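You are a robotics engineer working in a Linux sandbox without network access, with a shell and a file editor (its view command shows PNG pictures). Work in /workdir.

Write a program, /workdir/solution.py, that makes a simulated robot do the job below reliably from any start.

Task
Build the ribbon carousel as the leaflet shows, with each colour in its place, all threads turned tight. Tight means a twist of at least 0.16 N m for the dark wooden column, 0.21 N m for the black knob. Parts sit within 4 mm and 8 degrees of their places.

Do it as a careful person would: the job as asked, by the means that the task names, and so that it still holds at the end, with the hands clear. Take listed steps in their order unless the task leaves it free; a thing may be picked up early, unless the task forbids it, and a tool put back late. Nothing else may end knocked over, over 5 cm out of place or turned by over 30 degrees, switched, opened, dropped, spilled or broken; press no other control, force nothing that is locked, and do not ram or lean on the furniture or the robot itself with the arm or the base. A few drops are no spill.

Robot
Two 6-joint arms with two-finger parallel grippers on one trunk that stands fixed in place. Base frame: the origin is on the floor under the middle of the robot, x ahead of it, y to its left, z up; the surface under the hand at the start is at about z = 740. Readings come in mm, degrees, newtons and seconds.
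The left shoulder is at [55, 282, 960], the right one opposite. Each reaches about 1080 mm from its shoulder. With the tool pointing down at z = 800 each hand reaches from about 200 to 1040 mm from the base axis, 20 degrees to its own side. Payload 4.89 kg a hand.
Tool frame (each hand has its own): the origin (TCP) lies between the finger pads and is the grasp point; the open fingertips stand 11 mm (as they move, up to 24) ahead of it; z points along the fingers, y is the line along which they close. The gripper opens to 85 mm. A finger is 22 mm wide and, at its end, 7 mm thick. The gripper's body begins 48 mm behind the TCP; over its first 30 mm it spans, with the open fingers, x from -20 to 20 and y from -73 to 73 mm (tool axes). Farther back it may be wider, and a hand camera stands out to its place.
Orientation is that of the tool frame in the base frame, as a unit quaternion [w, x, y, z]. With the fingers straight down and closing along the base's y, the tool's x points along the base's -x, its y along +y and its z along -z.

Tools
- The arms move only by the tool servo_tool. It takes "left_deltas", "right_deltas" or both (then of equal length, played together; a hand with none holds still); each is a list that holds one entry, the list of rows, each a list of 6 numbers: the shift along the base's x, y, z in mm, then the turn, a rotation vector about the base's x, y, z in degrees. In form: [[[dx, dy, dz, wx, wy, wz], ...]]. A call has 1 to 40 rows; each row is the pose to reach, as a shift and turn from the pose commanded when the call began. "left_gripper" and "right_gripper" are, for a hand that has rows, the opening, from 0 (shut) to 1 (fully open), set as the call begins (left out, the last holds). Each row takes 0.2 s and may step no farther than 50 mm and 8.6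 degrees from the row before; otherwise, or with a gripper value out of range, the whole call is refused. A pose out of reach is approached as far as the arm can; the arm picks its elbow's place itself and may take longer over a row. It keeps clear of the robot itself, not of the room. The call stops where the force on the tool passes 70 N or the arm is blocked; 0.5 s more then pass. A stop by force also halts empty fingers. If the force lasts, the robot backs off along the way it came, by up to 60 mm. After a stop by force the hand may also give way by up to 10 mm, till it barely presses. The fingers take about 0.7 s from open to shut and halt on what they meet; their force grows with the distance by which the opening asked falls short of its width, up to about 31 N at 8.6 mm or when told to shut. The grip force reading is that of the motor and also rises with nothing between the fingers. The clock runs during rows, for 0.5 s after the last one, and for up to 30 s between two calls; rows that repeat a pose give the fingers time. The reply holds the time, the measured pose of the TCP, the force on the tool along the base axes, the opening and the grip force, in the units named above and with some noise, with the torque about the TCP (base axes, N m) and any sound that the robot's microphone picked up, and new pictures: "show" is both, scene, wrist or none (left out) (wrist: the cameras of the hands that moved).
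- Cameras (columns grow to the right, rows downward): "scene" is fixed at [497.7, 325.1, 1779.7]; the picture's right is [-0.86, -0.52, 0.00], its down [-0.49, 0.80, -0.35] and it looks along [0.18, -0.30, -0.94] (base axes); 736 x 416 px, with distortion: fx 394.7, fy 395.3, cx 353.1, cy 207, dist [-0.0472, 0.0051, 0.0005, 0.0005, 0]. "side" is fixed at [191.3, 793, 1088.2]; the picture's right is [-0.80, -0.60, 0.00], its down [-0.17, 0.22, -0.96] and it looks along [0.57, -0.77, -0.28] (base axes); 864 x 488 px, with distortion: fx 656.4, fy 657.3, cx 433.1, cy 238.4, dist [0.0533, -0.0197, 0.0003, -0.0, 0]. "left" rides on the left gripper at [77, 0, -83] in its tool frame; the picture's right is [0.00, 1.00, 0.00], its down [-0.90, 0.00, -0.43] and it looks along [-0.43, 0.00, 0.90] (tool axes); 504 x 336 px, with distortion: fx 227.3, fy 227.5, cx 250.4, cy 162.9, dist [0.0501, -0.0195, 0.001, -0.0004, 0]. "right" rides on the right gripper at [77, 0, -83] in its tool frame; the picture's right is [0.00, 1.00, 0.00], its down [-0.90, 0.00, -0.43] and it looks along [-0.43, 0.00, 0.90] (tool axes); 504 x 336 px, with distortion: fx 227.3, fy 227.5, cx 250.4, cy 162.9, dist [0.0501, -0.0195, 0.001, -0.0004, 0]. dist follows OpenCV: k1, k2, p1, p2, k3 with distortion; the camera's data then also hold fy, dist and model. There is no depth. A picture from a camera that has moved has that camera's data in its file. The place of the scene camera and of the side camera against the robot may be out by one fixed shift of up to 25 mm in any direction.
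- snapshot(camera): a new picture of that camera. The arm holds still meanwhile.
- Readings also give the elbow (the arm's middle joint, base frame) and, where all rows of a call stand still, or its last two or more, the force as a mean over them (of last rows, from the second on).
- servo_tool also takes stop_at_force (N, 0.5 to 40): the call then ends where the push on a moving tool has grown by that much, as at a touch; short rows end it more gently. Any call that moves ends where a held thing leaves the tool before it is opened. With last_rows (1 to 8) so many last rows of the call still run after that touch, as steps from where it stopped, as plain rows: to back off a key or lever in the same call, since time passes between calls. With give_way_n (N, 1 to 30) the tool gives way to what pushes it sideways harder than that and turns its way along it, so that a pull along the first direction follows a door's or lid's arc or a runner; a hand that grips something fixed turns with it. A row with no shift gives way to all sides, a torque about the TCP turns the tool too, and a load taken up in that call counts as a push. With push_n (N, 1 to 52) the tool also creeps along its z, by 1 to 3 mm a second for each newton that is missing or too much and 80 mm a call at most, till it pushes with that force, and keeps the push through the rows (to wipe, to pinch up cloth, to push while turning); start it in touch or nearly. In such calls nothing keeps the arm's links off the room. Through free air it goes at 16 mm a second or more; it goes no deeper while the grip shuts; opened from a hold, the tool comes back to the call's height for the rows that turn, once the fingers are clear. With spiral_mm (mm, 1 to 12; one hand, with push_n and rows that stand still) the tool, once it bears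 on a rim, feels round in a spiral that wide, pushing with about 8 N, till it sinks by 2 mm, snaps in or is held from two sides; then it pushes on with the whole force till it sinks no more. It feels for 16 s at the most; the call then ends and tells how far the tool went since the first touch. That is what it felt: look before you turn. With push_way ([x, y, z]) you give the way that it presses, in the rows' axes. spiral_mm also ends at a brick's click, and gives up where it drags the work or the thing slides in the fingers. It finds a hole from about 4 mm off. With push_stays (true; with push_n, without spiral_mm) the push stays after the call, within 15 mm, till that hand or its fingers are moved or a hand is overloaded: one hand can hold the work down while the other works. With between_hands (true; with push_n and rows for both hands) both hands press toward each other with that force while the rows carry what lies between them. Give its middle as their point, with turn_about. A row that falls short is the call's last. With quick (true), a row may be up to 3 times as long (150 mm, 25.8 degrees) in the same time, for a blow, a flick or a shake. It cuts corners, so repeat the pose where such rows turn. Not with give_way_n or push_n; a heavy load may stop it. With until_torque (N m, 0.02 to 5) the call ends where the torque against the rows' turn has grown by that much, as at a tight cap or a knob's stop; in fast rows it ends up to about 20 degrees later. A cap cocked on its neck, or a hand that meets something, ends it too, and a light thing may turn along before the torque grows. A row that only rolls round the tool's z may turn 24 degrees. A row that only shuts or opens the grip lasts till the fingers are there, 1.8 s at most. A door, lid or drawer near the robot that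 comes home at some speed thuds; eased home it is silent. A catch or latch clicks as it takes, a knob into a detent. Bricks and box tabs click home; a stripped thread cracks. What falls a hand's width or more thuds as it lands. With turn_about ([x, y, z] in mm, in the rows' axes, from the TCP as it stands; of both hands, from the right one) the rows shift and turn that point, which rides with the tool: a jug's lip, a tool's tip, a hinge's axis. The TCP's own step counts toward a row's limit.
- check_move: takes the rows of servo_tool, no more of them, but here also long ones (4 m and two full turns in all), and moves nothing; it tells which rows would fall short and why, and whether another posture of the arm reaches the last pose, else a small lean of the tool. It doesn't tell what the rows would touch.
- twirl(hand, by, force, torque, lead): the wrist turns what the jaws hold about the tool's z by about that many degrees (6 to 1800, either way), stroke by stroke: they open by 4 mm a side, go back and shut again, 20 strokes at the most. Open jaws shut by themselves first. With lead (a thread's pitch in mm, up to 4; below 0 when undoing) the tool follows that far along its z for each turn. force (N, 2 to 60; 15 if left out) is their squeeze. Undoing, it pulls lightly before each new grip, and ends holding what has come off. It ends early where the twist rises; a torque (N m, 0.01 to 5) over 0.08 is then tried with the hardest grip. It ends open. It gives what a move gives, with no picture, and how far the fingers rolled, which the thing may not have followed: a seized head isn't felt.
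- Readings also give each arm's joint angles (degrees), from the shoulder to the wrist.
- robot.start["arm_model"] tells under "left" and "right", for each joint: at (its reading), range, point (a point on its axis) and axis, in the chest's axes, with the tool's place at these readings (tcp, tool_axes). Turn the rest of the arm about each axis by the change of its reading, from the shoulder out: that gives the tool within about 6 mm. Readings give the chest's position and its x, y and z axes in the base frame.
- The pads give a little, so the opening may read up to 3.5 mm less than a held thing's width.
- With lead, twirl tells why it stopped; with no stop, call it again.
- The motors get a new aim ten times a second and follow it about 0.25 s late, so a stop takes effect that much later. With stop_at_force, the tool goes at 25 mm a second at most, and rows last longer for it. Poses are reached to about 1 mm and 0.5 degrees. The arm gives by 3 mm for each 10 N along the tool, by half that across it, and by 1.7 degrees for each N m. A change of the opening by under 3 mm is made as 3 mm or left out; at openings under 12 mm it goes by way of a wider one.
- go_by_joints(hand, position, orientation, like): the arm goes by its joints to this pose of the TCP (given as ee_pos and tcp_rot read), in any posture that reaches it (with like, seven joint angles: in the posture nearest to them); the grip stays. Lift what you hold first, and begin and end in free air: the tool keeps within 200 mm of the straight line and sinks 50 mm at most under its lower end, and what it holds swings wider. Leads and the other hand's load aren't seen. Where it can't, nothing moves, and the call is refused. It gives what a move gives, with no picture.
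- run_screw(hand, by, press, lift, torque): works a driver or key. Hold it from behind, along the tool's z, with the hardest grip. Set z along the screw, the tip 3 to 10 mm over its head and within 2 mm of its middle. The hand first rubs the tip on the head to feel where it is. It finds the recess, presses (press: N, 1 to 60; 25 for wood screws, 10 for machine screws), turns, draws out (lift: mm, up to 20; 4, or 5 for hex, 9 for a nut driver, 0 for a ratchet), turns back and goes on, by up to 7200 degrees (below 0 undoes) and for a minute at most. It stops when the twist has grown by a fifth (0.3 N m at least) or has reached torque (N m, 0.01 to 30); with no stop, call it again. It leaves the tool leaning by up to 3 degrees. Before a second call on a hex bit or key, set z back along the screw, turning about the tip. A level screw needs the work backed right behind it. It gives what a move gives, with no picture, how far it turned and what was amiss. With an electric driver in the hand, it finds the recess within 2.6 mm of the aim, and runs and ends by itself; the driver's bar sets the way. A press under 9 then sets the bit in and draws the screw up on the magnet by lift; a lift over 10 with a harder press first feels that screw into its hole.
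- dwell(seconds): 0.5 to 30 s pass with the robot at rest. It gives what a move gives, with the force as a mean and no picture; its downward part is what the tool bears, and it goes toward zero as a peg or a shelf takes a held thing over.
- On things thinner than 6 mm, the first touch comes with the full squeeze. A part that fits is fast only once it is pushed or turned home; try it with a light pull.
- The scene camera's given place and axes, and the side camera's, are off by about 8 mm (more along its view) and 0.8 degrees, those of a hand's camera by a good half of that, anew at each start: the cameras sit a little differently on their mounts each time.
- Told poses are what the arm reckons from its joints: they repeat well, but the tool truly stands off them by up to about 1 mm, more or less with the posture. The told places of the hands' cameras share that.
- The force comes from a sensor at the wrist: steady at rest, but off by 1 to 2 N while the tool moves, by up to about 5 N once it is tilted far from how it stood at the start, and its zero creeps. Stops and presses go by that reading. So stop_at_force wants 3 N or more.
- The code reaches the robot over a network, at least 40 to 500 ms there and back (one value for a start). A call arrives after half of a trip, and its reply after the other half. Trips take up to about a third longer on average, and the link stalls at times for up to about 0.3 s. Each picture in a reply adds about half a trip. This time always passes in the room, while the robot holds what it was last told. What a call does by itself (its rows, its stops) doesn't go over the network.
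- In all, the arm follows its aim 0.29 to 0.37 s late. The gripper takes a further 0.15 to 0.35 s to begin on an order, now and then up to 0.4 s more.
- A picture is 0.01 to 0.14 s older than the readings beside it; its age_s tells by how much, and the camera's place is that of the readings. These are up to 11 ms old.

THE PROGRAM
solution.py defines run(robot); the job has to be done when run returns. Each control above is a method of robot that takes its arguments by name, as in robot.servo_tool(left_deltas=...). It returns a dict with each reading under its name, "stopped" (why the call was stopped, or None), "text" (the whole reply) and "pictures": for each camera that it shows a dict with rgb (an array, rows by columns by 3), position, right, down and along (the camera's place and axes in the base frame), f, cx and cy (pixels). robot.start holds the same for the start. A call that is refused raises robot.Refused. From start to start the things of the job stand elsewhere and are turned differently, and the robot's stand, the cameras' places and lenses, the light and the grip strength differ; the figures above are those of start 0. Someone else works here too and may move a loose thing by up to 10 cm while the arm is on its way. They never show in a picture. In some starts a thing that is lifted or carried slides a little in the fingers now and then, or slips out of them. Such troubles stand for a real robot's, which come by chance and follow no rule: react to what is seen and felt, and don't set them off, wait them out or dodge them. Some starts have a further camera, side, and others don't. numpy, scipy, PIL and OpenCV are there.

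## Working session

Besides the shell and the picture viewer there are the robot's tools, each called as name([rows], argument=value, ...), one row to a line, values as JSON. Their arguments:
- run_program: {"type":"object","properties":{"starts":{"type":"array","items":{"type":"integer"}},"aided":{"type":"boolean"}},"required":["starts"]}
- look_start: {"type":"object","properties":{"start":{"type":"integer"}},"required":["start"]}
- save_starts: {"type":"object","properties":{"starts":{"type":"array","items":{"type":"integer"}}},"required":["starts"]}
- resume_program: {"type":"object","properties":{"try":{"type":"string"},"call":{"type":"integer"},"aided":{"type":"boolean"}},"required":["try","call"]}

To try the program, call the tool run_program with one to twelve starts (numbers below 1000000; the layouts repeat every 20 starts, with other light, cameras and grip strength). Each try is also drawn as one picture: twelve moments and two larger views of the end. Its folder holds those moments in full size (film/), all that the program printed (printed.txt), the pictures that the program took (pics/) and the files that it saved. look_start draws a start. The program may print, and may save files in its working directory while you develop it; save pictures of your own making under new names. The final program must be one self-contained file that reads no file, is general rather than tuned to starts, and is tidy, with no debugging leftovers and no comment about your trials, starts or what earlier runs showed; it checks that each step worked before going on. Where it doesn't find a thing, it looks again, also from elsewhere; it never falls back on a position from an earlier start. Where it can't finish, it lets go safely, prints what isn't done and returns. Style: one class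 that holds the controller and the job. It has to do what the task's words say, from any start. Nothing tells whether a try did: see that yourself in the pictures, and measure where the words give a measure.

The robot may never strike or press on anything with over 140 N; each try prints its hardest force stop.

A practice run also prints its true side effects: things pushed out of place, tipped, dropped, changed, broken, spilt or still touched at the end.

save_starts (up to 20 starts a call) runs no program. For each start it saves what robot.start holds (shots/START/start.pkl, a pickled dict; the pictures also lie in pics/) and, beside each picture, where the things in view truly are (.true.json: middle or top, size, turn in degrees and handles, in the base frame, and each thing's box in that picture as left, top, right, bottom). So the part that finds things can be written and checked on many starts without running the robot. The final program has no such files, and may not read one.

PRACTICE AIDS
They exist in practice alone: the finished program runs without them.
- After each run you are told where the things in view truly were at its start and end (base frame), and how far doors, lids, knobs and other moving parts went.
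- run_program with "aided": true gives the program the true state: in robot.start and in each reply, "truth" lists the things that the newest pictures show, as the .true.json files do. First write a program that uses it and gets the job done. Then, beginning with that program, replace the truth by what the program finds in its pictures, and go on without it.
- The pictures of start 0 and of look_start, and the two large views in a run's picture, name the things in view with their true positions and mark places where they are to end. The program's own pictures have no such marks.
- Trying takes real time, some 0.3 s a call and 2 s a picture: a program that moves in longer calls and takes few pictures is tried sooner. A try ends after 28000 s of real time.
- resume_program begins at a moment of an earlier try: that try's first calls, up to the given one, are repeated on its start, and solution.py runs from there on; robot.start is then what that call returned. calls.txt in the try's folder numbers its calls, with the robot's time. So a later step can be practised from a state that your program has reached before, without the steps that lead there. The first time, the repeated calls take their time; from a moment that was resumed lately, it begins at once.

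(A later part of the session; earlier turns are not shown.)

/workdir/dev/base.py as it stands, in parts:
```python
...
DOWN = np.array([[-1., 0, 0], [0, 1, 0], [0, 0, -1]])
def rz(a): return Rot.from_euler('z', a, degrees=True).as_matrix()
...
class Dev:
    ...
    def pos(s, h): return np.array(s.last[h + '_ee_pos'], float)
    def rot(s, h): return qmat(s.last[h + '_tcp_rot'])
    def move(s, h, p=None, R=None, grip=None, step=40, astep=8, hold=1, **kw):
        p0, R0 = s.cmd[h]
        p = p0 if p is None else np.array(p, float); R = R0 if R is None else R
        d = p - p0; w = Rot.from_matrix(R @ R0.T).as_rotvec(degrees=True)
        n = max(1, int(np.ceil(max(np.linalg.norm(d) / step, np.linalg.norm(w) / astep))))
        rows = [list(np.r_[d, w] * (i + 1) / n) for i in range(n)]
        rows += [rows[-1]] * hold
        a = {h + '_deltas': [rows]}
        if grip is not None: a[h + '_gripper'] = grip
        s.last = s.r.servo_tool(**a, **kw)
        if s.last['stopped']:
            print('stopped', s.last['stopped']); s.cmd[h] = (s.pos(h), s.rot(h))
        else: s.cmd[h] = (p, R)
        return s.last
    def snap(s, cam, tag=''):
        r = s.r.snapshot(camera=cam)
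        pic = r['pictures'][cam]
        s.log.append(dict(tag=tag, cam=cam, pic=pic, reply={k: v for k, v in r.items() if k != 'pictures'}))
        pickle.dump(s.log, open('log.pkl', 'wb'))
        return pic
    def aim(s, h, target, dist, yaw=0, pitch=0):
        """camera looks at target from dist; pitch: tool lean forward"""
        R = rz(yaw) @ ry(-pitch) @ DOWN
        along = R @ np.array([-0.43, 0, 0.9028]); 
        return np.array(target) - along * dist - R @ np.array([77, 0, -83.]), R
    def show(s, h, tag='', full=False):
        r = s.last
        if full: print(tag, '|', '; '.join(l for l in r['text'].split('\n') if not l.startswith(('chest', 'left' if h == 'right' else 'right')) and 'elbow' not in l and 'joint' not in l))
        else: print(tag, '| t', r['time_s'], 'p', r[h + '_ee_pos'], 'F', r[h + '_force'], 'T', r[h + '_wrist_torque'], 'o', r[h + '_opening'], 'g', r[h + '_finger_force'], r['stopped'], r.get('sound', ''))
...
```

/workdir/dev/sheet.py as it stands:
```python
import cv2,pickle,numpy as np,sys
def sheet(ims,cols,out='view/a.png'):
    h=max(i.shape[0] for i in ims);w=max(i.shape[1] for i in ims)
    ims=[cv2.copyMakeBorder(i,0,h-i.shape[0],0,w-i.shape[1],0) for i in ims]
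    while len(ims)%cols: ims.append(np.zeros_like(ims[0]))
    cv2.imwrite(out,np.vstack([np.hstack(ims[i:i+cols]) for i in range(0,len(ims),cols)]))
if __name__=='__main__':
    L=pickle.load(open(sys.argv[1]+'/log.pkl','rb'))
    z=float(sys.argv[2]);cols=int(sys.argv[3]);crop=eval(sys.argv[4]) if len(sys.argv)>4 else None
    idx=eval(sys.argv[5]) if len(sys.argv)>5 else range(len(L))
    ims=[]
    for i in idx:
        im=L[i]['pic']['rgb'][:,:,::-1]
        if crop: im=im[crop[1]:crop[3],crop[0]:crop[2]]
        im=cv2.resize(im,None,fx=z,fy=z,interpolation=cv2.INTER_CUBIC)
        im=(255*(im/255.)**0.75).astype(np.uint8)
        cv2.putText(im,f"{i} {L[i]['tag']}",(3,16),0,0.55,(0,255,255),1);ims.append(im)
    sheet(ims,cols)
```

resume_program(try="005_start0", call=20, aided=true)

```text
start 0: the program ran to its end; ended at 328 s after 55 calls; force stops 0; side effects: none; picture: runs/006_start0/film.png
truly, at the start (base frame, mm): carousel foot middle [711.0, 71.0, 758.0], turned -91.0 degrees; wooden spindle middle [579.0, -282.0, 807.0], turned -100.0 degrees; wooden spindle middle [653.0, -294.0, 807.0], turned -100.0 degrees; wooden spindle middle [727.0, -307.0, 807.0], turned -100.0 degrees; purple ribbon spool middle [637.0, 382.0, 767.0], turned -96.0 degrees; yellow ribbon spool middle [665.0, 467.0, 765.0], turned -40.0 degrees; red ribbon spool middle [705.0, 283.0, 761.0], turned -90.0 degrees; teal ribbon spool middle [529.0, 375.0, 758.0], turned -135.0 degrees; pink ribbon spool middle [780.0, 290.0, 756.0], turned -53.0 degrees; blue ribbon spool middle [742.0, 451.0, 761.0], turned -8.0 degrees; orange ribbon spool middle [810.0, 365.0, 760.0], turned -90.0 degrees; green ribbon spool middle [586.0, 232.0, 755.0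], turned -35.0 degrees; three-armed cover middle [806.0, -193.0, 760.0], turned -100.0 degrees; dark wooden column middle [652.0, -213.0, 808.0], turned -100.0 degrees; black knob middle [578.0, -398.0, 752.0], turned 91.0 degrees; ribbon spool board middle [705.0, 365.0, 743.0], turned -90.0 degrees
truly, at the end (base frame, mm): carousel foot middle [704.0, 71.0, 758.0], turned -92.0 degrees; wooden spindle middle [676.0, 26.0, 821.0], turned -38.0 degrees; wooden spindle middle [758.0, 70.0, 821.0], turned -103.0 degrees; wooden spindle middle [678.0, 119.0, 821.0], turned -163.0 degrees; purple ribbon spool middle [637.0, 382.0, 767.0], turned -96.0 degrees; yellow ribbon spool middle [665.0, 467.0, 765.0], turned -40.0 degrees; red ribbon spool middle [705.0, 283.0, 761.0], turned -90.0 degrees; teal ribbon spool middle [529.0, 375.0, 758.0], turned -135.0 degrees; pink ribbon spool middle [780.0, 290.0, 756.0], turned -53.0 degrees; blue ribbon spool middle [742.0, 451.0, 761.0], turned -8.0 degrees; orange ribbon spool middle [810.0, 365.0, 760.0], turned -90.0 degrees; green ribbon spool middle [586.0, 232.0, 755.0], turned -35.0 degrees; three-armed cover middle [806.0, -194.0, 760.0], turned -100.0 degrees; dark wooden column middle [704.0, 71.0, 823.0], turned -98.0 degrees; black knob middle [578.0, -398.0, 752.0], turned 91.0 degrees; ribbon spool board middle [705.0, 365.0, 743.0], turned -90.0 degrees
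: [-0.003, 0.51, 0.86, 0.004]; right_force: [-0.2, 3.6, 8.1]; right_mean force: [0.17, -0.04, 8.68]; right_wrist_torque: [0.01, 0.15, -0.02]; right_opening: 9.7; right_finger_force: 30.6; the right tool went since the first touch: [-3.8, -0.5, -0.7]
[{'name': 'wooden spindle', 'centre': [676.0, 25.0, 821.0], 'size': [10.0, 10.0, 122.0], 'yaw': -38.0, 'tilt': 1, 'foot_top_z': [760.0, 882.0]}, {'name': 'wooden spindle', 'centre': [759.0, 69.0, 821.0], 'size': [10.0, 10.0, 122.0], 'yaw': -103.0, 'tilt': 1, 'foot_top_z': [760.0, 882.0]}, {'name': 'wooden spindle', 'centre': [679.0, 118.0, 821.0], 'size': [10.0, 10.0, 122.0], 'yaw': -162.0, 'tilt': 2, 'foot_top_z': [760.0, 882.0]}]
push | time_s: 319.7; right_ee_pos: [679.3, 118.2, 834.0]; right_tcp_rot: [-0.001, 0.51, 0.86, 0.005]; right_force: [-4.2, -1.5, 39.1]; right_mean force: [-2.53, -0.26, 26.28]; right_wrist_torque: [-0.1, 0.3, 0.01]; right_opening: 9.7; right_finger_force: 31.2
[{'name': 'wooden spindle', 'centre': [676.0, 26.0, 821.0], 'size': [10.0, 10.0, 122.0], 'yaw': -38.0, 'tilt': 0, 'foot_top_z': [760.0, 882.0]}, {'name': 'wooden spindle', 'centre': [758.0, 70.0, 821.0], 'size': [10.0, 10.0, 122.0], 'yaw': -103.0, 'tilt': 0, 'foot_top_z': [760.0, 882.0]}, {'name': 'wooden spindle', 'centre': [679.0, 119.0, 821.0], 'size': [10.0, 10.0, 122.0], 'yaw': -163.0, 'tilt': 1, 'foot_top_z': [760.0, 882.0]}]
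pull | t 321.8 p [679.5, 118.3, 834.0] F [-5.0, -1.7, 34.2] T [-0.14, 0.28, 0.01] o 9.7 g 30.6 None 
[{'name': 'wooden spindle', 'centre': [676.0, 26.0, 821.0], 'size': [10.0, 10.0, 122.0], 'yaw': -38.0, 'tilt': 0, 'foot_top_z': [760.0, 882.0]}, {'name': 'wooden spindle', 'centre': [758.0, 70.0, 821.0], 'size': [10.0, 10.0, 122.0], 'yaw': -103.0, 'tilt': 0, 'foot_top_z': [760.0, 882.0]}, {'name': 'wooden spindle', 'centre': [679.0, 119.0, 821.0], 'size': [10.0, 10.0, 122.0], 'yaw': -163.0, 'tilt': 1, 'foot_top_z': [760.0, 882.0]}]
[{'name': 'carousel foot', 'centre': [704.0, 71.0, 758.0], 'size': [172.0, 172.0, 36.0], 'yaw': -92.0, 'tilt': 0, 'foot_top_z': [740.0, 776.0]}, {'name': 'wooden spindle', 'centre': [676.0, 26.0, 821.0], 'size': [10.0, 10.0, 122.0], 'yaw': -38.0, 'tilt': 0, 'foot_top_z': [760.0, 882.0]}, {'name': 'wooden spindle', 'centre': [758.0, 70.0, 821.0], 'size': [10.0, 10.0, 122.0], 'yaw': -103.0, 'tilt': 0, 'foot_top_z': [760.0, 882.0]}, {'name': 'wooden spindle', 'centre': [678.0, 119.0, 821.0], 'size': [10.0, 10.0, 122.0], 'yaw': -163.0, 'tilt': 0, 'foot_top_z': [760.0, 882.0]}]
```

```bash
cd /workdir; cat > dev/pr.py <<'E'
import sys,re
t=open(sys.argv[1]+'/printed.txt').read()
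t=re.sub(r"'size': \[[^\]]*\], ","",t);t=t.replace("'","").replace('name: ','').replace('centre: ','').replace('foot_top_z','z').replace('right_','').replace('left_','').replace('wooden ','').replace('.0,',',').replace('.0]',']')
t=re.sub(r"; the commanded pose[^;\n]*","",t);t=re.sub(r"(?m)^stopped .*\n","",t)
print(t)
E
python3 dev/pr.py runs/006_start0 | cut -c1-330
```

```text
grip | t 169.8 p [710, 71, 860.2] F [0.5, 0.1, 1.1] T [-0.01, 0.04, -0.01] o 25.5 g 30.4 None 
turn | t 171.5 p [710, 71, 860.2] F [0.4, 0, 1.1] T [-0.01, 0.02, 0.19] o 25.5 g 30.8 None 
-97.0 -91.0
turn | t 173.3 p [710, 71, 860.2] F [0.5, -0.3, 1.2] T [0.04, 0.04, 0.29] o 25.5 g 30.6 None 
-98.0 -91.0
turn | t 175.0 p [710, 71, 860.2] F [0.9, -0.3, 1] T [0.01, 0.09, 0.27] o 25.5 g 30.8 None 
-98.0 -91.0
turn | t 176.8 p [710.1, 71, 860.2] F [1, -0.5, 0.7] T [0.07, 0.11, 0.28] o 25.5 g 30.9 None 
-98.0 -91.0
turn | t 178.6 p [710.1, 71, 860.2] F [1, -0.5, 0.8] T [0.05, 0.09, 0.23] o 25.5 g 30.9 None 
-98.0 -91.0
down | t 192.6 p [579.3, -282.1, 861.3] F [0.5, -0.1, 1.1] T [0.02, 0.05, -0.02] o 29.2 g 0.0 None 
grip | t 195.5 p [579.3, -282.1, 861.4] F [0.3, 0.1, 1.4] T [0.01, 0.02, -0.02] o 9.9 g 31.3 None 
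lift | t 198.2 p [579.2, -282, 879.8] F [-0.3, -0.1, 0.1] T [0.03, -0.06, 0] o 9.9 g 30.3 None 
lift | t 200.6 p [578.8, -281.8, 1019.9] F [-0.7, 0.7, 1] T [-0.1, -0.11, -0.02] o 9.9 g 31.2 None 
above | t 206.3 p [682.6, 23.8, 899.5] F [0.6, 0.2, 0.8] T [-0.01, 0.06, -0.01] o 9.9 g 31.2 None 
[{carousel foot, [710, 71, 758], yaw: -91, tilt: 0, z: [740, 776]}, {spindle, [683, 23, 845], yaw: -40, tilt: 0, z: [784, 906]}, {spindle, [653, -294, 807], yaw: -100, tilt: 0, z: [746, 868]}, {spindle, [727, -307, 807], yaw: -100, tilt: 0, z: [746, 868]}]
touch | time_s: 209.4; ee_pos: [682.3, 24.1, 889.8]; tcp_rot: [0, -0.496, 0.868, -0.001]; force: [0.1, 0.6, 1.8]; wrist_torque: [-0.06, 0.04, -0.03]; opening: 9.9; finger_force: 30.6; stopped in row 8 (right hand): the force on the tool changed by as much as was asked
spiral | time_s: 227.8; ee_pos: [681.7, 24.7, 874.3]; tcp_rot: [0.002, -0.49, 0.872, -0.003]; force: [-0.1, -0.2, 9.2]; mean force: [-1.46, 1.09, 8.45]; wrist_torque: [-0.11, 0.08, 0]; opening: 9.9; finger_force: 30.6; the right tool went since the first touch: [-0.5, 0.6, -1.5]
[{spindle, [683, 24, 821], yaw: -32, tilt: 1, z: [760, 882]}, {spindle, [653, -294, 807], yaw: -100, tilt: 0, z: [746, 868]}, {spindle, [727, -307, 807], yaw: -100, tilt: 0, z: [746, 868]}]
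push | time_s: 230.9; ee_pos: [682.9, 25.7, 834.1]; tcp_rot: [0.002, -0.497, 0.868, -0.001]; force: [-1.7, -1.2, 26]; mean force: [-0.5, -0.44, 19.26]; wrist_torque: [-0.01, 0.36, 0.01]; opening: 9.9; finger_force: 31.0
[{spindle, [683, 24, 821], yaw: -36, tilt: 1, z: [760, 882]}, {spindle, [653, -294, 807], yaw: -100, tilt: 0, z: [746, 868]}, {spindle, [727, -307, 807], yaw: -100, tilt: 0, z: [746, 868]}]
pull | t 233.1 p [683, 25.7, 834.1] F [-0.7, -0.5, 20.4] T [0.04, 0.25, 0.01] o 9.9 g 30.4 None 
[{spindle, [683, 24, 821], yaw: -36, tilt: 1, z: [760, 882]}, {spindle, [653, -294, 807], yaw: -100, tilt: 0, z: [746, 868]}, {spindle, [727, -307, 807], yaw: -100, tilt: 0, z: [746, 868]}]
[{carousel foot, [710, 70, 758], yaw: -90, tilt: 0, z: [740, 776]}, {spindle, [683, 24, 821], yaw: -36, tilt: 1, z: [760, 882]}, {spindle, [653, -294, 807], yaw: -100, tilt: 0, z: [746, 868]}, {spindle, [727, -307, 807], yaw: -100, tilt: 0, z: [746, 868]}]
down | t 244.0 p [652, -294.4, 848.9] F [0.7, 0.1, 0.7] T [-0.01, 0.08, -0.01] o 29.7 g 0.2 None 
grip | t 246.8 p [652.1, -294.4, 849.1] F [0.6, 0.4, 0.6] T [-0.02, 0.06, -0.01] o 9.9 g 30.4 None 
lift | t 249.5 p [651.8, -294.7, 867.3] F [0, -0.4, 0.7] T [0.06, -0.02, -0.01] o 9.9 g 30.3 None 
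lift | t 251.8 p [651.4, -294.6, 1007.2] F [0.6, 1.1, 0.3] T [-0.13, 0.07, 0.01] o 9.9 g 30.4 None 
above | t 257.8 p [764, 70.1, 887.2] F [0.4, 1, 0.5] T [-0.14, 0.04, 0] o 9.9 g 31.2 None 
[{carousel foot, [710, 70, 758], yaw: -90, tilt: 0, z: [740, 776]}, {spindle, [683, 24, 821], yaw: -36, tilt: 1, z: [760, 882]}, {spindle, [765, 70, 845], yaw: -100, tilt: 0, z: [784, 906]}, {spindle, [727, -307, 807], yaw: -100, tilt: 0, z: [746, 868]}]
touch | time_s: 260.6; ee_pos: [763.9, 70, 877.7]; tcp_rot: [-0.001, 0.003, 1, 0.001]; force: [-0.5, 0, 0.7]; wrist_torque: [0, -0.09, 0]; opening: 9.9; finger_force: 30.4; stopped in row 8 (right hand): the force on the tool changed by as much as was asked
spiral | time_s: 263.7; ee_pos: [764.4, 70.5, 863.1]; tcp_rot: [0, 0.004, 1, -0.002]; force: [0.4, 1, 1.9]; mean force: [-0.73, -0.13, 8.34]; wrist_torque: [-0.1, 0.06, -0.01]; opening: 9.7; finger_force: 30.9; the right tool went since the first touch: [0.8, 0.4, -14.2]; stopped in row 5 (right hand): it sank and bears again, o
[{spindle, [683, 24, 821], yaw: -36, tilt: 0, z: [760, 882]}, {spindle, [765, 70, 821], yaw: -100, tilt: 1, z: [760, 882]}, {spindle, [727, -307, 807], yaw: -100, tilt: 0, z: [746, 868]}]
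push | time_s: 266.8; ee_pos: [765.6, 70.9, 834.3]; tcp_rot: [0.003, 0.003, 1, -0.001]; force: [-3.4, -1.6, 32.1]; mean force: [-1.48, -0.87, 21.78]; wrist_torque: [-0.25, 0.34, 0.02]; opening: 9.7; finger_force: 30.7
[{spindle, [683, 24, 821], yaw: -36, tilt: 0, z: [760, 882]}, {spindle, [765, 71, 821], yaw: -102, tilt: 1, z: [760, 882]}, {spindle, [727, -307, 807], yaw: -100, tilt: 0, z: [746, 868]}]
pull | t 269.0 p [765.7, 70.9, 834.3] F [-2.9, -1.6, 26.7] T [-0.15, 0.23, 0.02] o 9.7 g 31.2 None 
[{spindle, [682, 24, 821], yaw: -36, tilt: 0, z: [760, 882]}, {spindle, [765, 71, 821], yaw: -102, tilt: 1, z: [760, 882]}, {spindle, [727, -307, 807], yaw: -100, tilt: 0, z: [746, 868]}]
[{carousel foot, [710, 70, 758], yaw: -90, tilt: 0, z: [740, 776]}, {spindle, [682, 24, 821], yaw: -36, tilt: 0, z: [760, 882]}, {spindle, [764, 70, 821], yaw: -102, tilt: 1, z: [760, 882]}, {spindle, [727, -307, 807], yaw: -100, tilt: 0, z: [746, 868]}]
down | t 280.6 p [726.3, -307.7, 843.8] F [0, 0.8, 0.9] T [-0.12, 0, -0.01] o 29.7 g 0.1 None 
grip | t 283.4 p [726.3, -307.4, 843.9] F [0.2, 2.2, 0.8] T [-0.01, 0.01, -0.01] o 9.9 g 30.7 None 
lift | t 286.2 p [726.1, -307.6, 861.2] F [0.1, 0.4, 0.4] T [-0.02, 0, -0.02] o 9.9 g 30.3 None 
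lift | t 288.5 p [725.8, -307.5, 1001.8] F [0.1, -0.1, 0.8] T [0.03, -0.01, -0.02] o 9.9 g 31.2 None 
above | t 294.6 p [682.1, 118.5, 881.8] F [0.5, 0, 1] T [-0.02, 0.05, -0.01] o 9.9 g 31.1 None 
[{carousel foot, [710, 70, 758], yaw: -90, tilt: 0, z: [740, 776]}, {spindle, [682, 24, 821], yaw: -36, tilt: 0, z: [760, 882]}, {spindle, [764, 70, 821], yaw: -102, tilt: 0, z: [760, 882]}, {spindle, [683, 118, 845], yaw: -160, tilt: 0, z: [784, 906]}]
touch | time_s: 298.9; ee_pos: [682.5, 118.3, 857.8]; tcp_rot: [-0.002, 0.504, 0.864, 0.001]; force: [0.1, 0.8, 1]; wrist_torque: [-0.09, -0.02, -0.02]; opening: 9.9; finger_force: 30.4; stopped in row 15 (right hand): the force on the tool changed by as much as was asked
spiral | time_s: 316.6; ee_pos: [678.7, 117.9, 857.2]; tcp_rot: [-0.003, 0.51, 0.86, 0.004]; force: [-0.2, 3.6, 8.1]; mean force: [0.17, -0.04, 8.68]; wrist_torque: [0.01, 0.15, -0.02]; opening: 9.7; finger_force: 30.6; the right tool went since the first touch: [-3.8, -0.5, -0.7]
[{spindle, [676, 25, 821], yaw: -38, tilt: 1, z: [760, 882]}, {spindle, [759, 69, 821], yaw: -103, tilt: 1, z: [760, 882]}, {spindle, [679, 118, 821], yaw: -162, tilt: 2, z: [760, 882]}]
push | time_s: 319.7; ee_pos: [679.3, 118.2, 834]; tcp_rot: [-0.001, 0.51, 0.86, 0.005]; force: [-4.2, -1.5, 39.1]; mean force: [-2.53, -0.26, 26.28]; wrist_torque: [-0.1, 0.3, 0.01]; opening: 9.7; finger_force: 31.2
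[{spindle, [676, 26, 821], yaw: -38, tilt: 0, z: [760, 882]}, {spindle, [758, 70, 821], yaw: -103, tilt: 0, z: [760, 882]}, {spindle, [679, 119, 821], yaw: -163, tilt: 1, z: [760, 882]}]
pull | t 321.8 p [679.5, 118.3, 834] F [-5, -1.7, 34.2] T [-0.14, 0.28, 0.01] o 9.7 g 30.6 None 
[{spindle, [676, 26, 821], yaw: -38, tilt: 0, z: [760, 882]}, {spindle, [758, 70, 821], yaw: -103, tilt: 0, z: [760, 882]}, {spindle, [679, 119, 821], yaw: -163, tilt: 1, z: [760, 882]}]
[{carousel foot, [704, 71, 758], yaw: -92, tilt: 0, z: [740, 776]}, {spindle, [676, 26, 821], yaw: -38, tilt: 0, z: [760, 882]}, {spindle, [758, 70, 821], yaw: -103, tilt: 0, z: [760, 882]}, {spindle, [678, 119, 821], yaw: -163, tilt: 0, z: [760, 882]}]
```

```bash
cd /workdir; python3 - <<'E'
s=open('dev/base.py').read()
s=s.replace("        p0, R0 = s.cmd[h]\n","        p0, R0 = s.pos(h), s.rot(h)\n")
s+='''    def exact(s, h, p, R=None, **kw):
        s.move(h, p, R, **kw)
        for i in range(2):
            if np.linalg.norm(s.pos(h) - p) < 0.3: break
            s.move(h, p, R)
    def tr(s, *names):
        print([t for t in s.last['truth'] if any(n in t['name'] for n in names)])
'''
open('dev/base.py','w').write(s)
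E
cat > dev/e5.py <<'E'
def run(robot):
    d = Dev(robot); h = 'left'
    d.move('right', [600, -200, 1020], DOWN)
    d.move(h, [550, 120, 1000], DOWN)
    for o in (85, 65, 48, 28, 10, 0):
        d.move(h, [550, 120, 772], DOWN, grip=o / 85, hold=4)
        d.move(h, [550, 120, 745], step=1.5, stop_at_force=4); d.show(h, f'tip {o}')
    d.move(h, [550, 120, 1000])
    sp = {'L': (678.3, 118.8), 'R': (676, 25.6), 'B': (758, 70)}; yaw = {'L': -60, 'R': 60, 'B': 0}
    top = {'L': 776, 'R': 776, 'B': 776}
    for name, xy, z, ht, w, y0 in (('blue', (742, 451), 776, 30, 'R', 60), ('red', (705, 283), 776, 30, 'L', 0), ('purple', (637, 382), 788, 42, 'B', 70), ('orange', (810, 365), 774, 28, 'R', -20), ('teal', (529, 375), 772, 28, 'L', 0), ('yellow', (665, 467), 784, 38, 'B', 0), ('green', (586, 232), 765, 20, 'R', 0), ('pink', (780, 290), 766, 20, 'L', 0)):
        R = rz(y0) @ DOWN
        d.move(h, [*xy, 960], R, grip=0.8); d.move(h, [*xy, z + 60], R, hold=2)
        if name in ('blue', 'green'): d.snap(h, name)
        d.exact(h, np.array([*xy, z + 7]), R, step=20)
        d.move(h, grip=0.0, hold=5); d.show(h, name + ' grip')
        d.move(h, [*xy, 980], R, step=25); R = rz(yaw[w]) @ DOWN
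        d.move(h, [*sp[w], 980], R); d.exact(h, np.array([*sp[w], 882 + ht + 7 + 6]), R, hold=2); d.show(h, 'above')
        if name in ('blue', 'green'): d.snap(h, name)
        d.tr(name)
        d.move(h, [*sp[w], top[w] + ht + 7 - 4], R, step=4, stop_at_force=4); d.show(h, 'down'); d.tr(name)
        d.move(h, grip=0.72, hold=4); print([l for l in d.last['text'].split('\n') if 'sound' in l or 'heard' in l]); d.tr(name)
        d.move(h, [*sp[w], 980], R, step=25); top[w] += ht
    d.snap(h, 'end'); d.move(h, [600, 350, 1000], DOWN, show='scene'); d.tr('spindle', 'foot', 'spool', 'cover', 'col')
E
cat dev/base.py dev/e5.py > solution.py; tail -2 runs/006_start0/calls.txt
```

```text
74 327.4 s servo_tool
75 327.7 s snapshot
```

resume_program(try="006_start0", call=75, aided=true)

```text
start 0: the program ran to its end; ended at 613 s after 124 calls; force stops 0; side effects: none; picture: runs/007_start0/film.png
truly, at the start (base frame, mm): carousel foot middle [711.0, 71.0, 758.0], turned -91.0 degrees; wooden spindle middle [579.0, -282.0, 807.0], turned -100.0 degrees; wooden spindle middle [653.0, -294.0, 807.0], turned -100.0 degrees; wooden spindle middle [727.0, -307.0, 807.0], turned -100.0 degrees; purple ribbon spool middle [637.0, 382.0, 767.0], turned -96.0 degrees; yellow ribbon spool middle [665.0, 467.0, 765.0], turned -40.0 degrees; red ribbon spool middle [705.0, 283.0, 761.0], turned -90.0 degrees; teal ribbon spool middle [529.0, 375.0, 758.0], turned -135.0 degrees; pink ribbon spool middle [780.0, 290.0, 756.0], turned -53.0 degrees; blue ribbon spool middle [742.0, 451.0, 761.0], turned -8.0 degrees; orange ribbon spool middle [810.0, 365.0, 760.0], turned -90.0 degrees; green ribbon spool middle [586.0, 232.0, 755.0], turned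 -35.0 degrees; three-armed cover middle [806.0, -193.0, 760.0], turned -100.0 degrees; dark wooden column middle [652.0, -213.0, 808.0], turned -100.0 degrees; black knob middle [578.0, -398.0, 752.0], turned 91.0 degrees; ribbon spool board middle [705.0, 365.0, 743.0], turned -90.0 degrees
truly, at the end (base frame, mm): carousel foot middle [704.0, 71.0, 758.0], turned -92.0 degrees; wooden spindle middle [676.0, 26.0, 821.0], turned -37.0 degrees; wooden spindle middle [758.0, 70.0, 821.0], turned -103.0 degrees; wooden spindle middle [679.0, 121.0, 821.0], turned -165.0 degrees; purple ribbon spool middle [757.0, 70.0, 797.0], turned -164.0 degrees; yellow ribbon spool middle [759.0, 70.0, 837.0], turned -40.0 degrees; red ribbon spool middle [679.0, 120.0, 791.0], turned -150.0 degrees; teal ribbon spool middle [683.0, 92.0, 829.0], turned -125.0 degrees; pink ribbon spool middle [680.0, 122.0, 861.0], turned -113.0 degrees; blue ribbon spool middle [676.0, 26.0, 791.0], turned -10.0 degrees; orange ribbon spool middle [676.0, 26.0, 820.0], turned -10.0 degrees; green ribbon spool middle [676.0, 26.0, 844.0], turned 23.0 degrees; three-armed cover middle [806.0, -194.0, 760.0], turned -100.0 degrees; dark wooden column middle [704.0, 71.0, 823.0], turned -98.0 degrees; black knob middle [578.0, -398.0, 752.0], turned 91.0 degrees; ribbon spool board middle [705.0, 365.0, 743.0], turned -90.0 degrees
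: 'pink ribbon spool', 'centre': [678.0, 119.0, 863.0], 'size': [48.0, 48.0, 20.0], 'yaw': -114.0, 'tilt': 0, 'foot_top_z': [853.0, 873.0]}]
[]
[{'name': 'pink ribbon spool', 'centre': [680.0, 122.0, 861.0], 'size': [48.0, 48.0, 20.0], 'yaw': -113.0, 'tilt': 7, 'foot_top_z': [848.0, 875.0]}]
[{'name': 'carousel foot', 'centre': [704.0, 71.0, 758.0], 'size': [172.0, 172.0, 36.0], 'yaw': -92.0, 'tilt': 0, 'foot_top_z': [740.0, 776.0]}, {'name': 'wooden spindle', 'centre': [676.0, 26.0, 821.0], 'size': [10.0, 10.0, 122.0], 'yaw': -37.0, 'tilt': 0, 'foot_top_z': [760.0, 882.0]}, {'name': 'wooden spindle', 'centre': [758.0, 70.0, 821.0], 'size': [10.0, 10.0, 122.0], 'yaw': -103.0, 'tilt': 0, 'foot_top_z': [760.0, 882.0]}, {'name': 'wooden spindle', 'centre': [679.0, 121.0, 821.0], 'size': [10.0, 10.0, 122.0], 'yaw': -165.0, 'tilt': 2, 'foot_top_z': [760.0, 882.0]}, {'name': 'purple ribbon spool', 'centre': [757.0, 70.0, 797.0], 'size': [48.0, 48.0, 42.0], 'yaw': -164.0, 'tilt': 0, 'foot_top_z': [776.0, 818.0]}, {'name': 'yellow ribbon spool', 'centre': [759.0, 70.0, 837.0], 'size': [48.0, 48.0, 38.0], 'yaw': -40.0, 'tilt': 0, 'foot_top_z': [818.0, 856.0]}, {'name': 'red ribbon spool', 'centre': [679.0, 120.0, 791.0], 'size': [48.0, 48.0, 30.0], 'yaw': -150.0, 'tilt': 0, 'foot_top_z': [776.0, 806.0]}, {'name': 'teal ribbon spool', 'centre': [683.0, 92.0, 829.0], 'size': [48.0, 48.0, 28.0], 'yaw': -125.0, 'tilt': 94, 'foot_top_z': [802.0, 856.0]}, {'name': 'pink ribbon spool', 'centre': [680.0, 122.0, 861.0], 'size': [48.0, 48.0, 20.0], 'yaw': -113.0, 'tilt': 7, 'foot_top_z': [848.0, 875.0]}, {'name': 'blue ribbon spool', 'centre': [676.0, 26.0, 791.0], 'size': [48.0, 48.0, 30.0], 'yaw': -10.0, 'tilt': 0, 'foot_top_z': [776.0, 806.0]}, {'name': 'orange ribbon spool', 'centre':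 [676.0, 26.0, 820.0], 'size': [48.0, 48.0, 28.0], 'yaw': -10.0, 'tilt': 0, 'foot_top_z': [806.0, 834.0]}, {'name': 'green ribbon spool', 'centre': [676.0, 26.0, 844.0], 'size': [48.0, 48.0, 20.0], 'yaw': 23.0, 'tilt': 0, 'foot_top_z': [834.0, 854.0]}, {'name': 'three-armed cover', 'centre': [806.0, -194.0, 760.0], 'size': [120.0, 108.0, 9.0], 'yaw': -100.0, 'tilt': 0, 'foot_top_z': [756.0, 765.0]}, {'name': 'dark wooden column', 'centre': [704.0, 71.0, 823.0], 'size': [28.0, 27.0, 125.0], 'yaw': -98.0, 'tilt': 0, 'foot_top_z': [760.0, 885.0]}, {'name': 'ribbon spool board', 'centre': [705.0, 365.0, 743.0], 'size': [250.0, 330.0, 6.0], 'yaw': -90.0, 'tilt': 0, 'foot_top_z': [740.0, 746.0]}]
```

```bash
cd /workdir; python3 dev/pr.py runs/007_start0 | cut -c1-200 | grep -v '^\[\]' | head -55;  python3 dev/sheet.py runs/007_start0 1.4 3 "(70,30,430,336)"
```

```text
tip 85 | t 341.5 p [550.2, 120.3, 751.3] F [0.2, -0.5, 0.8] T [0.06, 0.01, 0.01] o 85.1 g 0.2 stopped in row 17 (left hand): the force on the tool changed by as much as was asked
tip 65 | t 346.8 p [549.5, 119.8, 758.2] F [-0.1, -0.7, 1.7] T [0.2, 0.01, 0.01] o 65.5 g 0.4 stopped in row 13 (left hand): the force on the tool changed by as much as was asked
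tip 48 | t 351.4 p [550.6, 120, 761.6] F [0.1, 0.4, 1.9] T [-0.03, 0.03, 0.01] o 48.3 g 0.1 stopped in row 9 (left hand): the force on the tool changed by as much as was asked
tip 28 | t 355.7 p [550.1, 119.7, 764.1] F [0.3, 0.7, 1.5] T [-0.1, 0.02, 0] o 28.3 g 0.0 stopped in row 8 (left hand): the force on the tool changed by as much as was asked
tip 10 | t 359.9 p [549.8, 120, 764.9] F [-0.5, -0.3, 0.6] T [0.04, -0.04, 0] o 10.3 g 0.1 stopped in row 7 (left hand): the force on the tool changed by as much as was asked
tip 0 | t 364.3 p [550.1, 119.7, 764.4] F [0.4, 0.7, 0.9] T [-0.11, 0.05, 0.02] o 0.0 g 25.0 stopped in row 7 (left hand): the force on the tool changed by as much as was asked
blue grip | t 379.7 p [741.4, 450.8, 783.1] F [-0.3, 0.3, 0.2] T [-0.03, -0.03, 0.01] o 47.6 g 30.9 None 
above | t 390.3 p [675.7, 25.7, 925.4] F [0.3, 0.2, 0.2] T [-0.03, 0.05, 0] o 47.6 g 30.6 None 
[{blue ribbon spool, [676, 26, 903], yaw: -8, tilt: 0, z: [888, 919]}]
down | t 396.8 p [675.8, 25.4, 834.4] F [0.1, 0.2, 1.7] T [-0.02, 0.02, 0] o 47.6 g 30.8 stopped in row 26 (left hand): the force on the tool changed by as much as was asked
[{blue ribbon spool, [676, 26, 812], yaw: -8, tilt: 0, z: [797, 827]}]
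[{blue ribbon spool, [676, 26, 791], yaw: -10, tilt: 0, z: [776, 806]}]
red grip | t 413.4 p [704.7, 283.1, 783] F [0.3, 0.3, -0.3] T [-0.04, 0.04, 0] o 48.1 g 30.6 None 
above | t 420.7 p [678.5, 118.7, 925] F [-0.2, 0, -0.2] T [0.01, 0, 0.01] o 48.1 g 30.4 None 
[{red ribbon spool, [679, 118, 903], yaw: -150, tilt: 0, z: [888, 918]}]
down | t 426.8 p [678.9, 118.4, 834.3] F [-0.4, 0.4, 1.3] T [0, -0.05, 0.01] o 48.1 g 30.4 stopped in row 26 (left hand): the force on the tool changed by as much as was asked
[{red ribbon spool, [679, 118, 812], yaw: -150, tilt: 0, z: [797, 828]}]
[{red ribbon spool, [679, 118, 791], yaw: -151, tilt: 0, z: [776, 806]}]
purple grip | t 442.6 p [637.2, 382.1, 795.1] F [0.1, -0.1, 1.1] T [0.02, 0.04, -0.01] o 46.5 g 30.5 None 
above | t 453.0 p [758.2, 69, 937.4] F [-0.4, 0.9, 0] T [-0.12, -0.03, 0] o 46.5 g 30.7 None 
[{purple ribbon spool, [757, 69, 909], yaw: -166, tilt: 0, z: [888, 930]}]
down | t 459.5 p [757.9, 69.8, 834.3] F [0.3, 0.5, 2] T [-0.07, 0.04, 0.01] o 46.5 g 30.4 stopped in row 29 (left hand): the force on the tool changed by as much as was asked
[{purple ribbon spool, [757, 70, 806], yaw: -165, tilt: 0, z: [785, 827]}]
[{purple ribbon spool, [757, 70, 797], yaw: -164, tilt: 0, z: [776, 818]}]
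orange grip | t 476.3 p [809.2, 365.1, 780.9] F [-0.3, 0.5, 0] T [-0.05, -0.04, 0] o 47.1 g 31.2 None 
above | t 484.1 p [676.1, 25.6, 923.1] F [0.4, 0, 0.2] T [0.01, 0.07, 0] o 47.1 g 30.5 None 
[{orange ribbon spool, [677, 27, 902], yaw: -10, tilt: 0, z: [888, 916]}]
down | t 489.6 p [676.2, 25.2, 840.9] F [-0.5, 0.3, 0.9] T [-0.05, -0.14, 0.01] o 47.1 g 30.6 stopped in row 23 (left hand): the force on the tool changed by as much as was asked
[{orange ribbon spool, [677, 26, 820], yaw: -10, tilt: 0, z: [806, 834]}]
[{orange ribbon spool, [676, 26, 820], yaw: -10, tilt: 0, z: [806, 834]}]
teal grip | t 506.9 p [528.6, 374.7, 779.8] F [-0.5, -0.5, 2.8] T [0.07, 0.04, 0] o 46.5 g 30.3 None 
above | t 517.2 p [678, 117.9, 923.2] F [0.8, 0.4, 0.2] T [-0.05, 0.12, 0] o 46.5 g 30.4 None 
[{teal ribbon spool, [678, 117, 902], yaw: 165, tilt: 11, z: [881, 922]}]
down | t 518.7 p [678.4, 117.7, 918.9] F [-0.2, 0.6, 1.3] T [-0.06, -0.01, 0] o 46.5 g 30.6 stopped in row 3 (left hand): the force on the tool changed by as much as was asked
[{teal ribbon spool, [679, 117, 897], yaw: 165, tilt: 11, z: [877, 917]}]
[{teal ribbon spool, [683, 91, 829], yaw: -124, tilt: 94, z: [804, 855]}]
yellow grip | t 534.6 p [664.5, 466.3, 791.4] F [0.4, 0.6, 0.4] T [-0.1, 0.07, 0] o 47.1 g 30.3 None 
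above | t 542.7 p [757.8, 70.2, 933] F [0.7, 0, -0.3] T [0, 0.11, 0.01] o 47.1 g 30.0 None 
[{yellow ribbon spool, [759, 71, 907], yaw: -40, tilt: 0, z: [887, 926]}]
down | t 547.5 p [758.2, 70.1, 863.4] F [-0.7, 1, 1] T [-0.14, -0.12, 0] o 47.1 g 30.2 stopped in row 20 (left hand): the force on the tool changed by as much as was asked
[{yellow ribbon spool, [759, 70, 837], yaw: -40, tilt: 0, z: [818, 856]}]
[{yellow ribbon spool, [759, 70, 837], yaw: -40, tilt: 0, z: [818, 856]}]
green grip | t 564.3 p [586.3, 232.6, 772.1] F [0.5, -0.1, 0.4] T [0.01, 0.08, 0] o 49.9 g 30.9 None 
above | t 574.5 p [675.6, 25.4, 915.2] F [0, 0.1, 0.1] T [-0.01, 0.02, 0] o 49.9 g 30.7 None 
[{green ribbon spool, [675, 26, 898], yaw: 25, tilt: 12, z: [881, 914]}]
down | t 577.1 p [676.1, 25, 899.2] F [0.5, 0, 0.8] T [-0.08, -0.11, 0] o 49.9 g 30.4 stopped in row 6 (left hand): the force on the tool changed by as much as was asked
[{green ribbon spool, [676, 25, 882], yaw: 25, tilt: 12, z: [865, 898]}]
[{green ribbon spool, [676, 26, 844], yaw: 23, tilt: 0, z: [834, 854]}]
pink grip | t 592.0 p [780.1, 289.9, 773.4] F [-0.1, 1.1, 1] T [-0.15, 0.01, 0.01] o 47.6 g 30.7 None 
above | t 602.2 p [678.3, 119.4, 915] F [-0.2, 0.3, 0.2] T [-0.04, -0.03, 0.01] o 47.6 g 30.6 None 
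[{pink ribbon spool, [678, 119, 898], yaw: -114, tilt: 0, z: [888, 908]}]
down | t 605.3 p [677.4, 119, 880.3] F [0.2, 0.5, 1.5] T [-0.1, 0.06, 0.01] o 47.6 g 30.5 stopped in row 11 (left hand): the force on the tool changed by as much as was asked
[{pink ribbon spool, [678, 119, 863], yaw: -114, tilt: 0, z: [853, 873]}]
[{pink ribbon spool, [680, 122, 861], yaw: -113, tilt: 7, z: [848, 875]}]
[{carousel foot, [704, 71, 758], yaw: -92, tilt: 0, z: [740, 776]}, {spindle, [676, 26, 821], yaw: -37, tilt: 0, z: [760, 882]}, {spindle, [758, 70, 821], yaw: -103, tilt: 0, z: [760, 882]}, {spindle,
```

View /workdir/view/a.png

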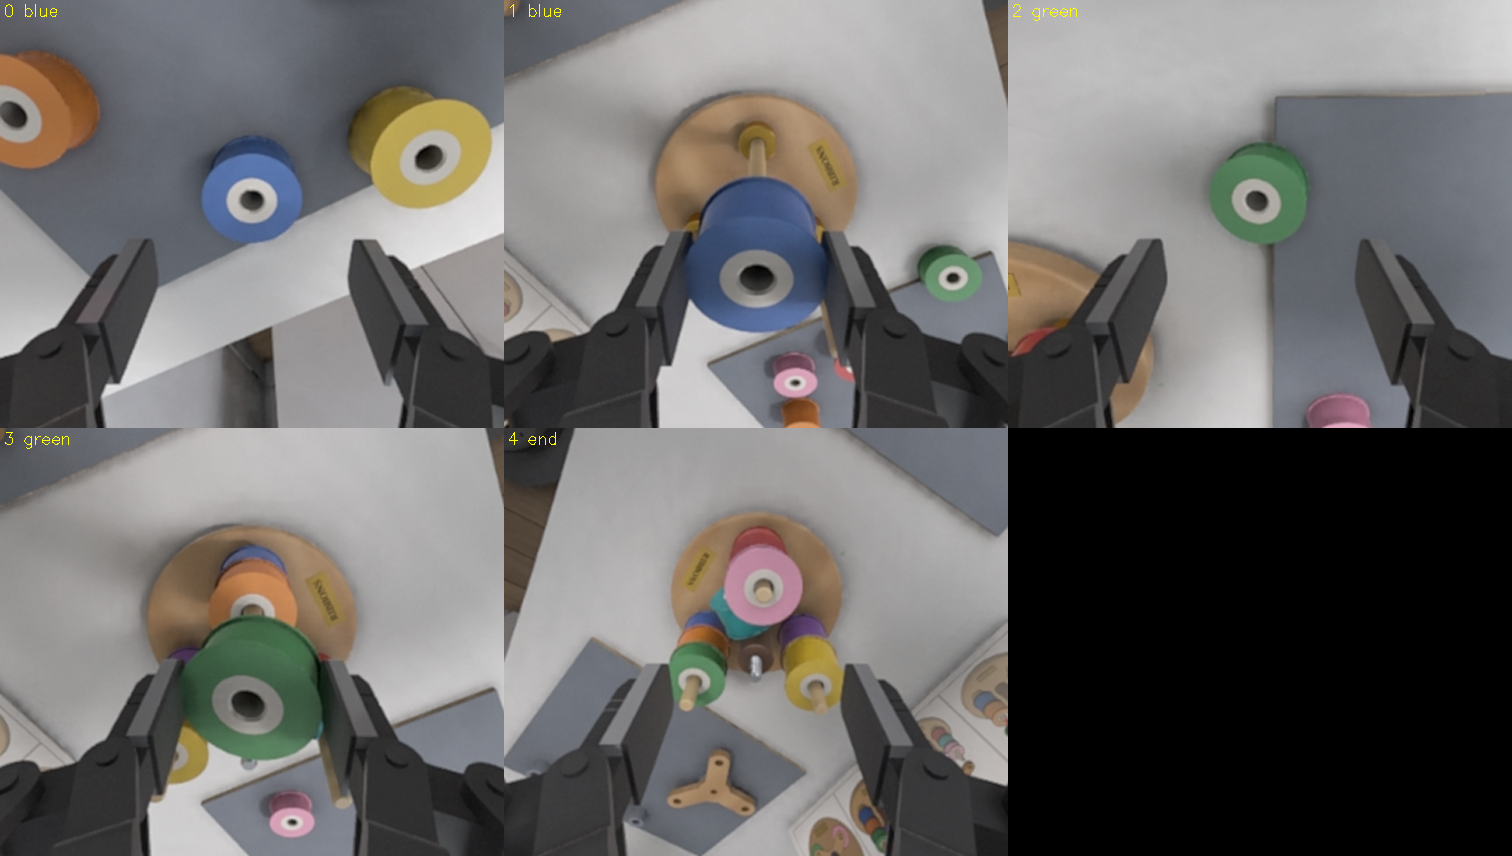

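```bash
cd /workdir; cat > dev/e6.py <<'E'
def u(a): return np.array([np.cos(np.radians(a)), np.sin(np.radians(a))])
def run(robot):
    d = Dev(robot); h = 'right'
    d.move(h, [750, -190, 1000], DOWN)
    p, R = d.aim('left', [704, 71, 875], 200, -100, 45)
    d.move('left', [p[0], p[1], 1000], R); d.move('left', p, R)
    hub = np.array([792.6, -191.6]); g = hub + 34 * u(-10); R = rz(-10) @ DOWN
    d.move(h, [*g, 900], R, grip=0.55); d.exact(h, np.array([*g, 777]), R, step=20)
    d.move(h, grip=0, hold=5); d.show(h, 'grip'); d.snap(h, 'cover')
    d.move(h, [*g, 1000], R, step=20)
    g = np.array([704, 71]) + 34 * u(-1.5); R = rz(-1.5) @ DOWN
    d.move(h, [*g, 1000], R); d.exact(h, np.array([*g, 912]), R, hold=2); d.tr('cover', 'spindle', 'col')
    d.snap(h, 'above'); d.snap('left', 'above')
    d.move(h, [*g, 882], R, step=2, stop_at_force=4); d.show(h, 'down'); d.tr('cover', 'spindle', 'col')
    d.snap(h, 'down'); d.snap('left', 'down')
    if d.pos(h)[2] > 888:
        d.move(h, hold=4, push_n=5, spiral_mm=4); d.show(h, 'spiral', True); d.tr('cover', 'spindle', 'col')
        d.snap(h, 'down'); d.snap('left', 'down')
    d.move(h, grip=0.5, hold=4); d.move(h, [*g, 1000], R); d.tr('cover')
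    k = np.array([578, -398]); R = DOWN
    d.move(h, [*k, 1000], R, grip=0.6); d.exact(h, np.array([*k, 771.5]), R, step=25); d.move(h, grip=0, hold=5); d.show(h, 'grip'); d.snap(h, 'knob')
    d.move(h, [*k, 1000], R, step=25); d.move(h, [704, 71, 1000], R); d.exact(h, np.array([704, 71, 925]), R, hold=2); d.snap(h, 'knob'); d.snap('left', 'knob'); d.tr('knob', 'col')
    d.move(h, [704, 71, 900], R, step=2, stop_at_force=4); d.show(h, 'down'); d.tr('knob')
    for i in range(8):
        R = d.rot(h)
        d.move(h, grip=0.5, hold=2)
        d.last = robot.servo_tool(right_deltas=[[[0, 0, 0, 0, 0, 20 * (j + 1)] for j in range(6 if i == 0 else 12)]])
        d.move(h, grip=0.0, hold=3)
        d.last = robot.servo_tool(right_deltas=[[[0, 0, -1.25 * 15 * (j + 1) / 360, 0, 0, -15 * (j + 1)] for j in range(16)]], until_torque=0.12)
        d.show(h, 'turn', True); d.tr('knob', 'foot')
        if d.last['stopped']: break
    d.snap('left', 'knob')
    R0 = d.rot(h)
    for i in range(8):
        d.last = robot.servo_tool(right_deltas=[[[0, 0, 0, 0, 0, -1.5]] * 3]); d.show(h, 'turn'); d.tr('knob', 'foot')
        if d.last['right_wrist_torque'][2] > 0.33: break
E
cat dev/base.py dev/e6.py > solution.py
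```

```text
(no output)
```

resume_program(try="006_start0", call=75, aided=true)

```text
start 0: the program ran to its end; ended at 524 s after 77 calls; force stops 0; side effects: rib knob is still touched; picture: runs/008_start0/film.png
truly, at the start (base frame, mm): carousel foot middle [711.0, 71.0, 758.0], turned -91.0 degrees; wooden spindle middle [579.0, -282.0, 807.0], turned -100.0 degrees; wooden spindle middle [653.0, -294.0, 807.0], turned -100.0 degrees; wooden spindle middle [727.0, -307.0, 807.0], turned -100.0 degrees; purple ribbon spool middle [637.0, 382.0, 767.0], turned -96.0 degrees; yellow ribbon spool middle [665.0, 467.0, 765.0], turned -40.0 degrees; red ribbon spool middle [705.0, 283.0, 761.0], turned -90.0 degrees; teal ribbon spool middle [529.0, 375.0, 758.0], turned -135.0 degrees; pink ribbon spool middle [780.0, 290.0, 756.0], turned -53.0 degrees; blue ribbon spool middle [742.0, 451.0, 761.0], turned -8.0 degrees; orange ribbon spool middle [810.0, 365.0, 760.0], turned -90.0 degrees; green ribbon spool middle [586.0, 232.0, 755.0], turned -35.0 degrees; three-armed cover middle [806.0, -193.0, 760.0], turned -100.0 degrees; dark wooden column middle [652.0, -213.0, 808.0], turned -100.0 degrees; black knob middle [578.0, -398.0, 752.0], turned 91.0 degrees; ribbon spool board middle [705.0, 365.0, 743.0], turned -90.0 degrees
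truly, at the end (base frame, mm): carousel foot middle [704.0, 70.0, 758.0], turned -92.0 degrees; wooden spindle middle [676.0, 25.0, 821.0], turned -38.0 degrees; wooden spindle middle [758.0, 69.0, 821.0], turned -103.0 degrees; wooden spindle middle [679.0, 118.0, 821.0], turned -163.0 degrees; purple ribbon spool middle [637.0, 382.0, 767.0], turned -96.0 degrees; yellow ribbon spool middle [665.0, 467.0, 765.0], turned -40.0 degrees; red ribbon spool middle [705.0, 283.0, 761.0], turned -90.0 degrees; teal ribbon spool middle [529.0, 375.0, 758.0], turned -135.0 degrees; pink ribbon spool middle [780.0, 290.0, 756.0], turned -53.0 degrees; blue ribbon spool middle [742.0, 451.0, 761.0], turned -8.0 degrees; orange ribbon spool middle [810.0, 365.0, 760.0], turned -90.0 degrees; green ribbon spool middle [586.0, 232.0, 755.0], turned -35.0 degrees; three-armed cover middle [718.0, 70.0, 869.0], turned -91.0 degrees; dark wooden column middle [704.0, 70.0, 823.0], turned -99.0 degrees; black knob middle [704.0, 70.0, 886.0], turned -42.0 degrees; ribbon spool board middle [705.0, 365.0, 743.0], turned -90.0 degrees
truly, parts that move: closet door slides from 0 (shut) to 880 (open) mm: 880 at the start, 880 to 880 on the way, 880 at the end
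36.0], 'yaw': -92.0, 'tilt': 0, 'foot_top_z': [740.0, 776.0]}, {'name': 'black knob', 'centre': [704.0, 70.0, 886.0], 'size': [32.0, 32.0, 25.0], 'yaw': -33.0, 'tilt': 0, 'foot_top_z': [874.0, 899.0]}]
turn | t 516.4 p [703.8, 70.7, 906.0] F [0.1, 0.3, 1.3] T [-0.01, 0.01, 0.02] o 32.0 g 31.2 None 
[{'name': 'carousel foot', 'centre': [704.0, 70.0, 758.0], 'size': [172.0, 172.0, 36.0], 'yaw': -92.0, 'tilt': 0, 'foot_top_z': [740.0, 776.0]}, {'name': 'black knob', 'centre': [704.0, 70.0, 886.0], 'size': [32.0, 32.0, 25.0], 'yaw': -34.0, 'tilt': 0, 'foot_top_z': [874.0, 899.0]}]
turn | t 517.9 p [703.8, 70.7, 906.0] F [-0.3, 0.5, 0.9] T [-0.05, -0.07, 0.03] o 32.0 g 31.0 None 
[{'name': 'carousel foot', 'centre': [704.0, 70.0, 758.0], 'size': [172.0, 172.0, 36.0], 'yaw': -92.0, 'tilt': 0, 'foot_top_z': [740.0, 776.0]}, {'name': 'black knob', 'centre': [704.0, 70.0, 886.0], 'size': [32.0, 32.0, 25.0], 'yaw': -36.0, 'tilt': 0, 'foot_top_z': [874.0, 899.0]}]
turn | t 519.4 p [703.8, 70.7, 906.0] F [-0.3, 0.5, 0.9] T [-0.04, -0.09, 0.02] o 32.0 g 31.1 None 
[{'name': 'carousel foot', 'centre': [704.0, 70.0, 758.0], 'size': [172.0, 172.0, 36.0], 'yaw': -92.0, 'tilt': 0, 'foot_top_z': [740.0, 776.0]}, {'name': 'black knob', 'centre': [704.0, 70.0, 886.0], 'size': [32.0, 32.0, 25.0], 'yaw': -37.0, 'tilt': 0, 'foot_top_z': [874.0, 899.0]}]
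turn | t 521.0 p [703.8, 70.7, 906.0] F [0.0, 0.9, 0.9] T [-0.11, -0.01, 0.01] o 32.0 g 30.5 None 
[{'name': 'carousel foot', 'centre': [704.0, 70.0, 758.0], 'size': [172.0, 172.0, 36.0], 'yaw': -92.0, 'tilt': 0, 'foot_top_z': [740.0, 776.0]}, {'name': 'black knob', 'centre': [704.0, 70.0, 886.0], 'size': [32.0, 32.0, 25.0], 'yaw': -39.0, 'tilt': 0, 'foot_top_z': [874.0, 899.0]}]
turn | t 522.5 p [703.8, 70.7, 906.0] F [-0.1, 1.4, 0.2] T [-0.17, -0.03, 0.03] o 32.0 g 30.7 None 
[{'name': 'carousel foot', 'centre': [704.0, 70.0, 758.0], 'size': [172.0, 172.0, 36.0], 'yaw': -92.0, 'tilt': 0, 'foot_top_z': [740.0, 776.0]}, {'name': 'black knob', 'centre': [704.0, 70.0, 886.0], 'size': [32.0, 32.0, 25.0], 'yaw': -40.0, 'tilt': 0, 'foot_top_z': [874.0, 899.0]}]
turn | t 524.1 p [703.8, 70.7, 906.0] F [0.2, 0.7, 0.3] T [-0.08, 0.0, 0.03] o 32.0 g 30.5 None 
[{'name': 'carousel foot', 'centre': [704.0, 70.0, 758.0], 'size': [172.0, 172.0, 36.0], 'yaw': -92.0, 'tilt': 0, 'foot_top_z': [740.0, 776.0]}, {'name': 'black knob', 'centre': [704.0, 70.0, 886.0], 'size': [32.0, 32.0, 25.0], 'yaw': -42.0, 'tilt': 0, 'foot_top_z': [874.0, 899.0]}]
```

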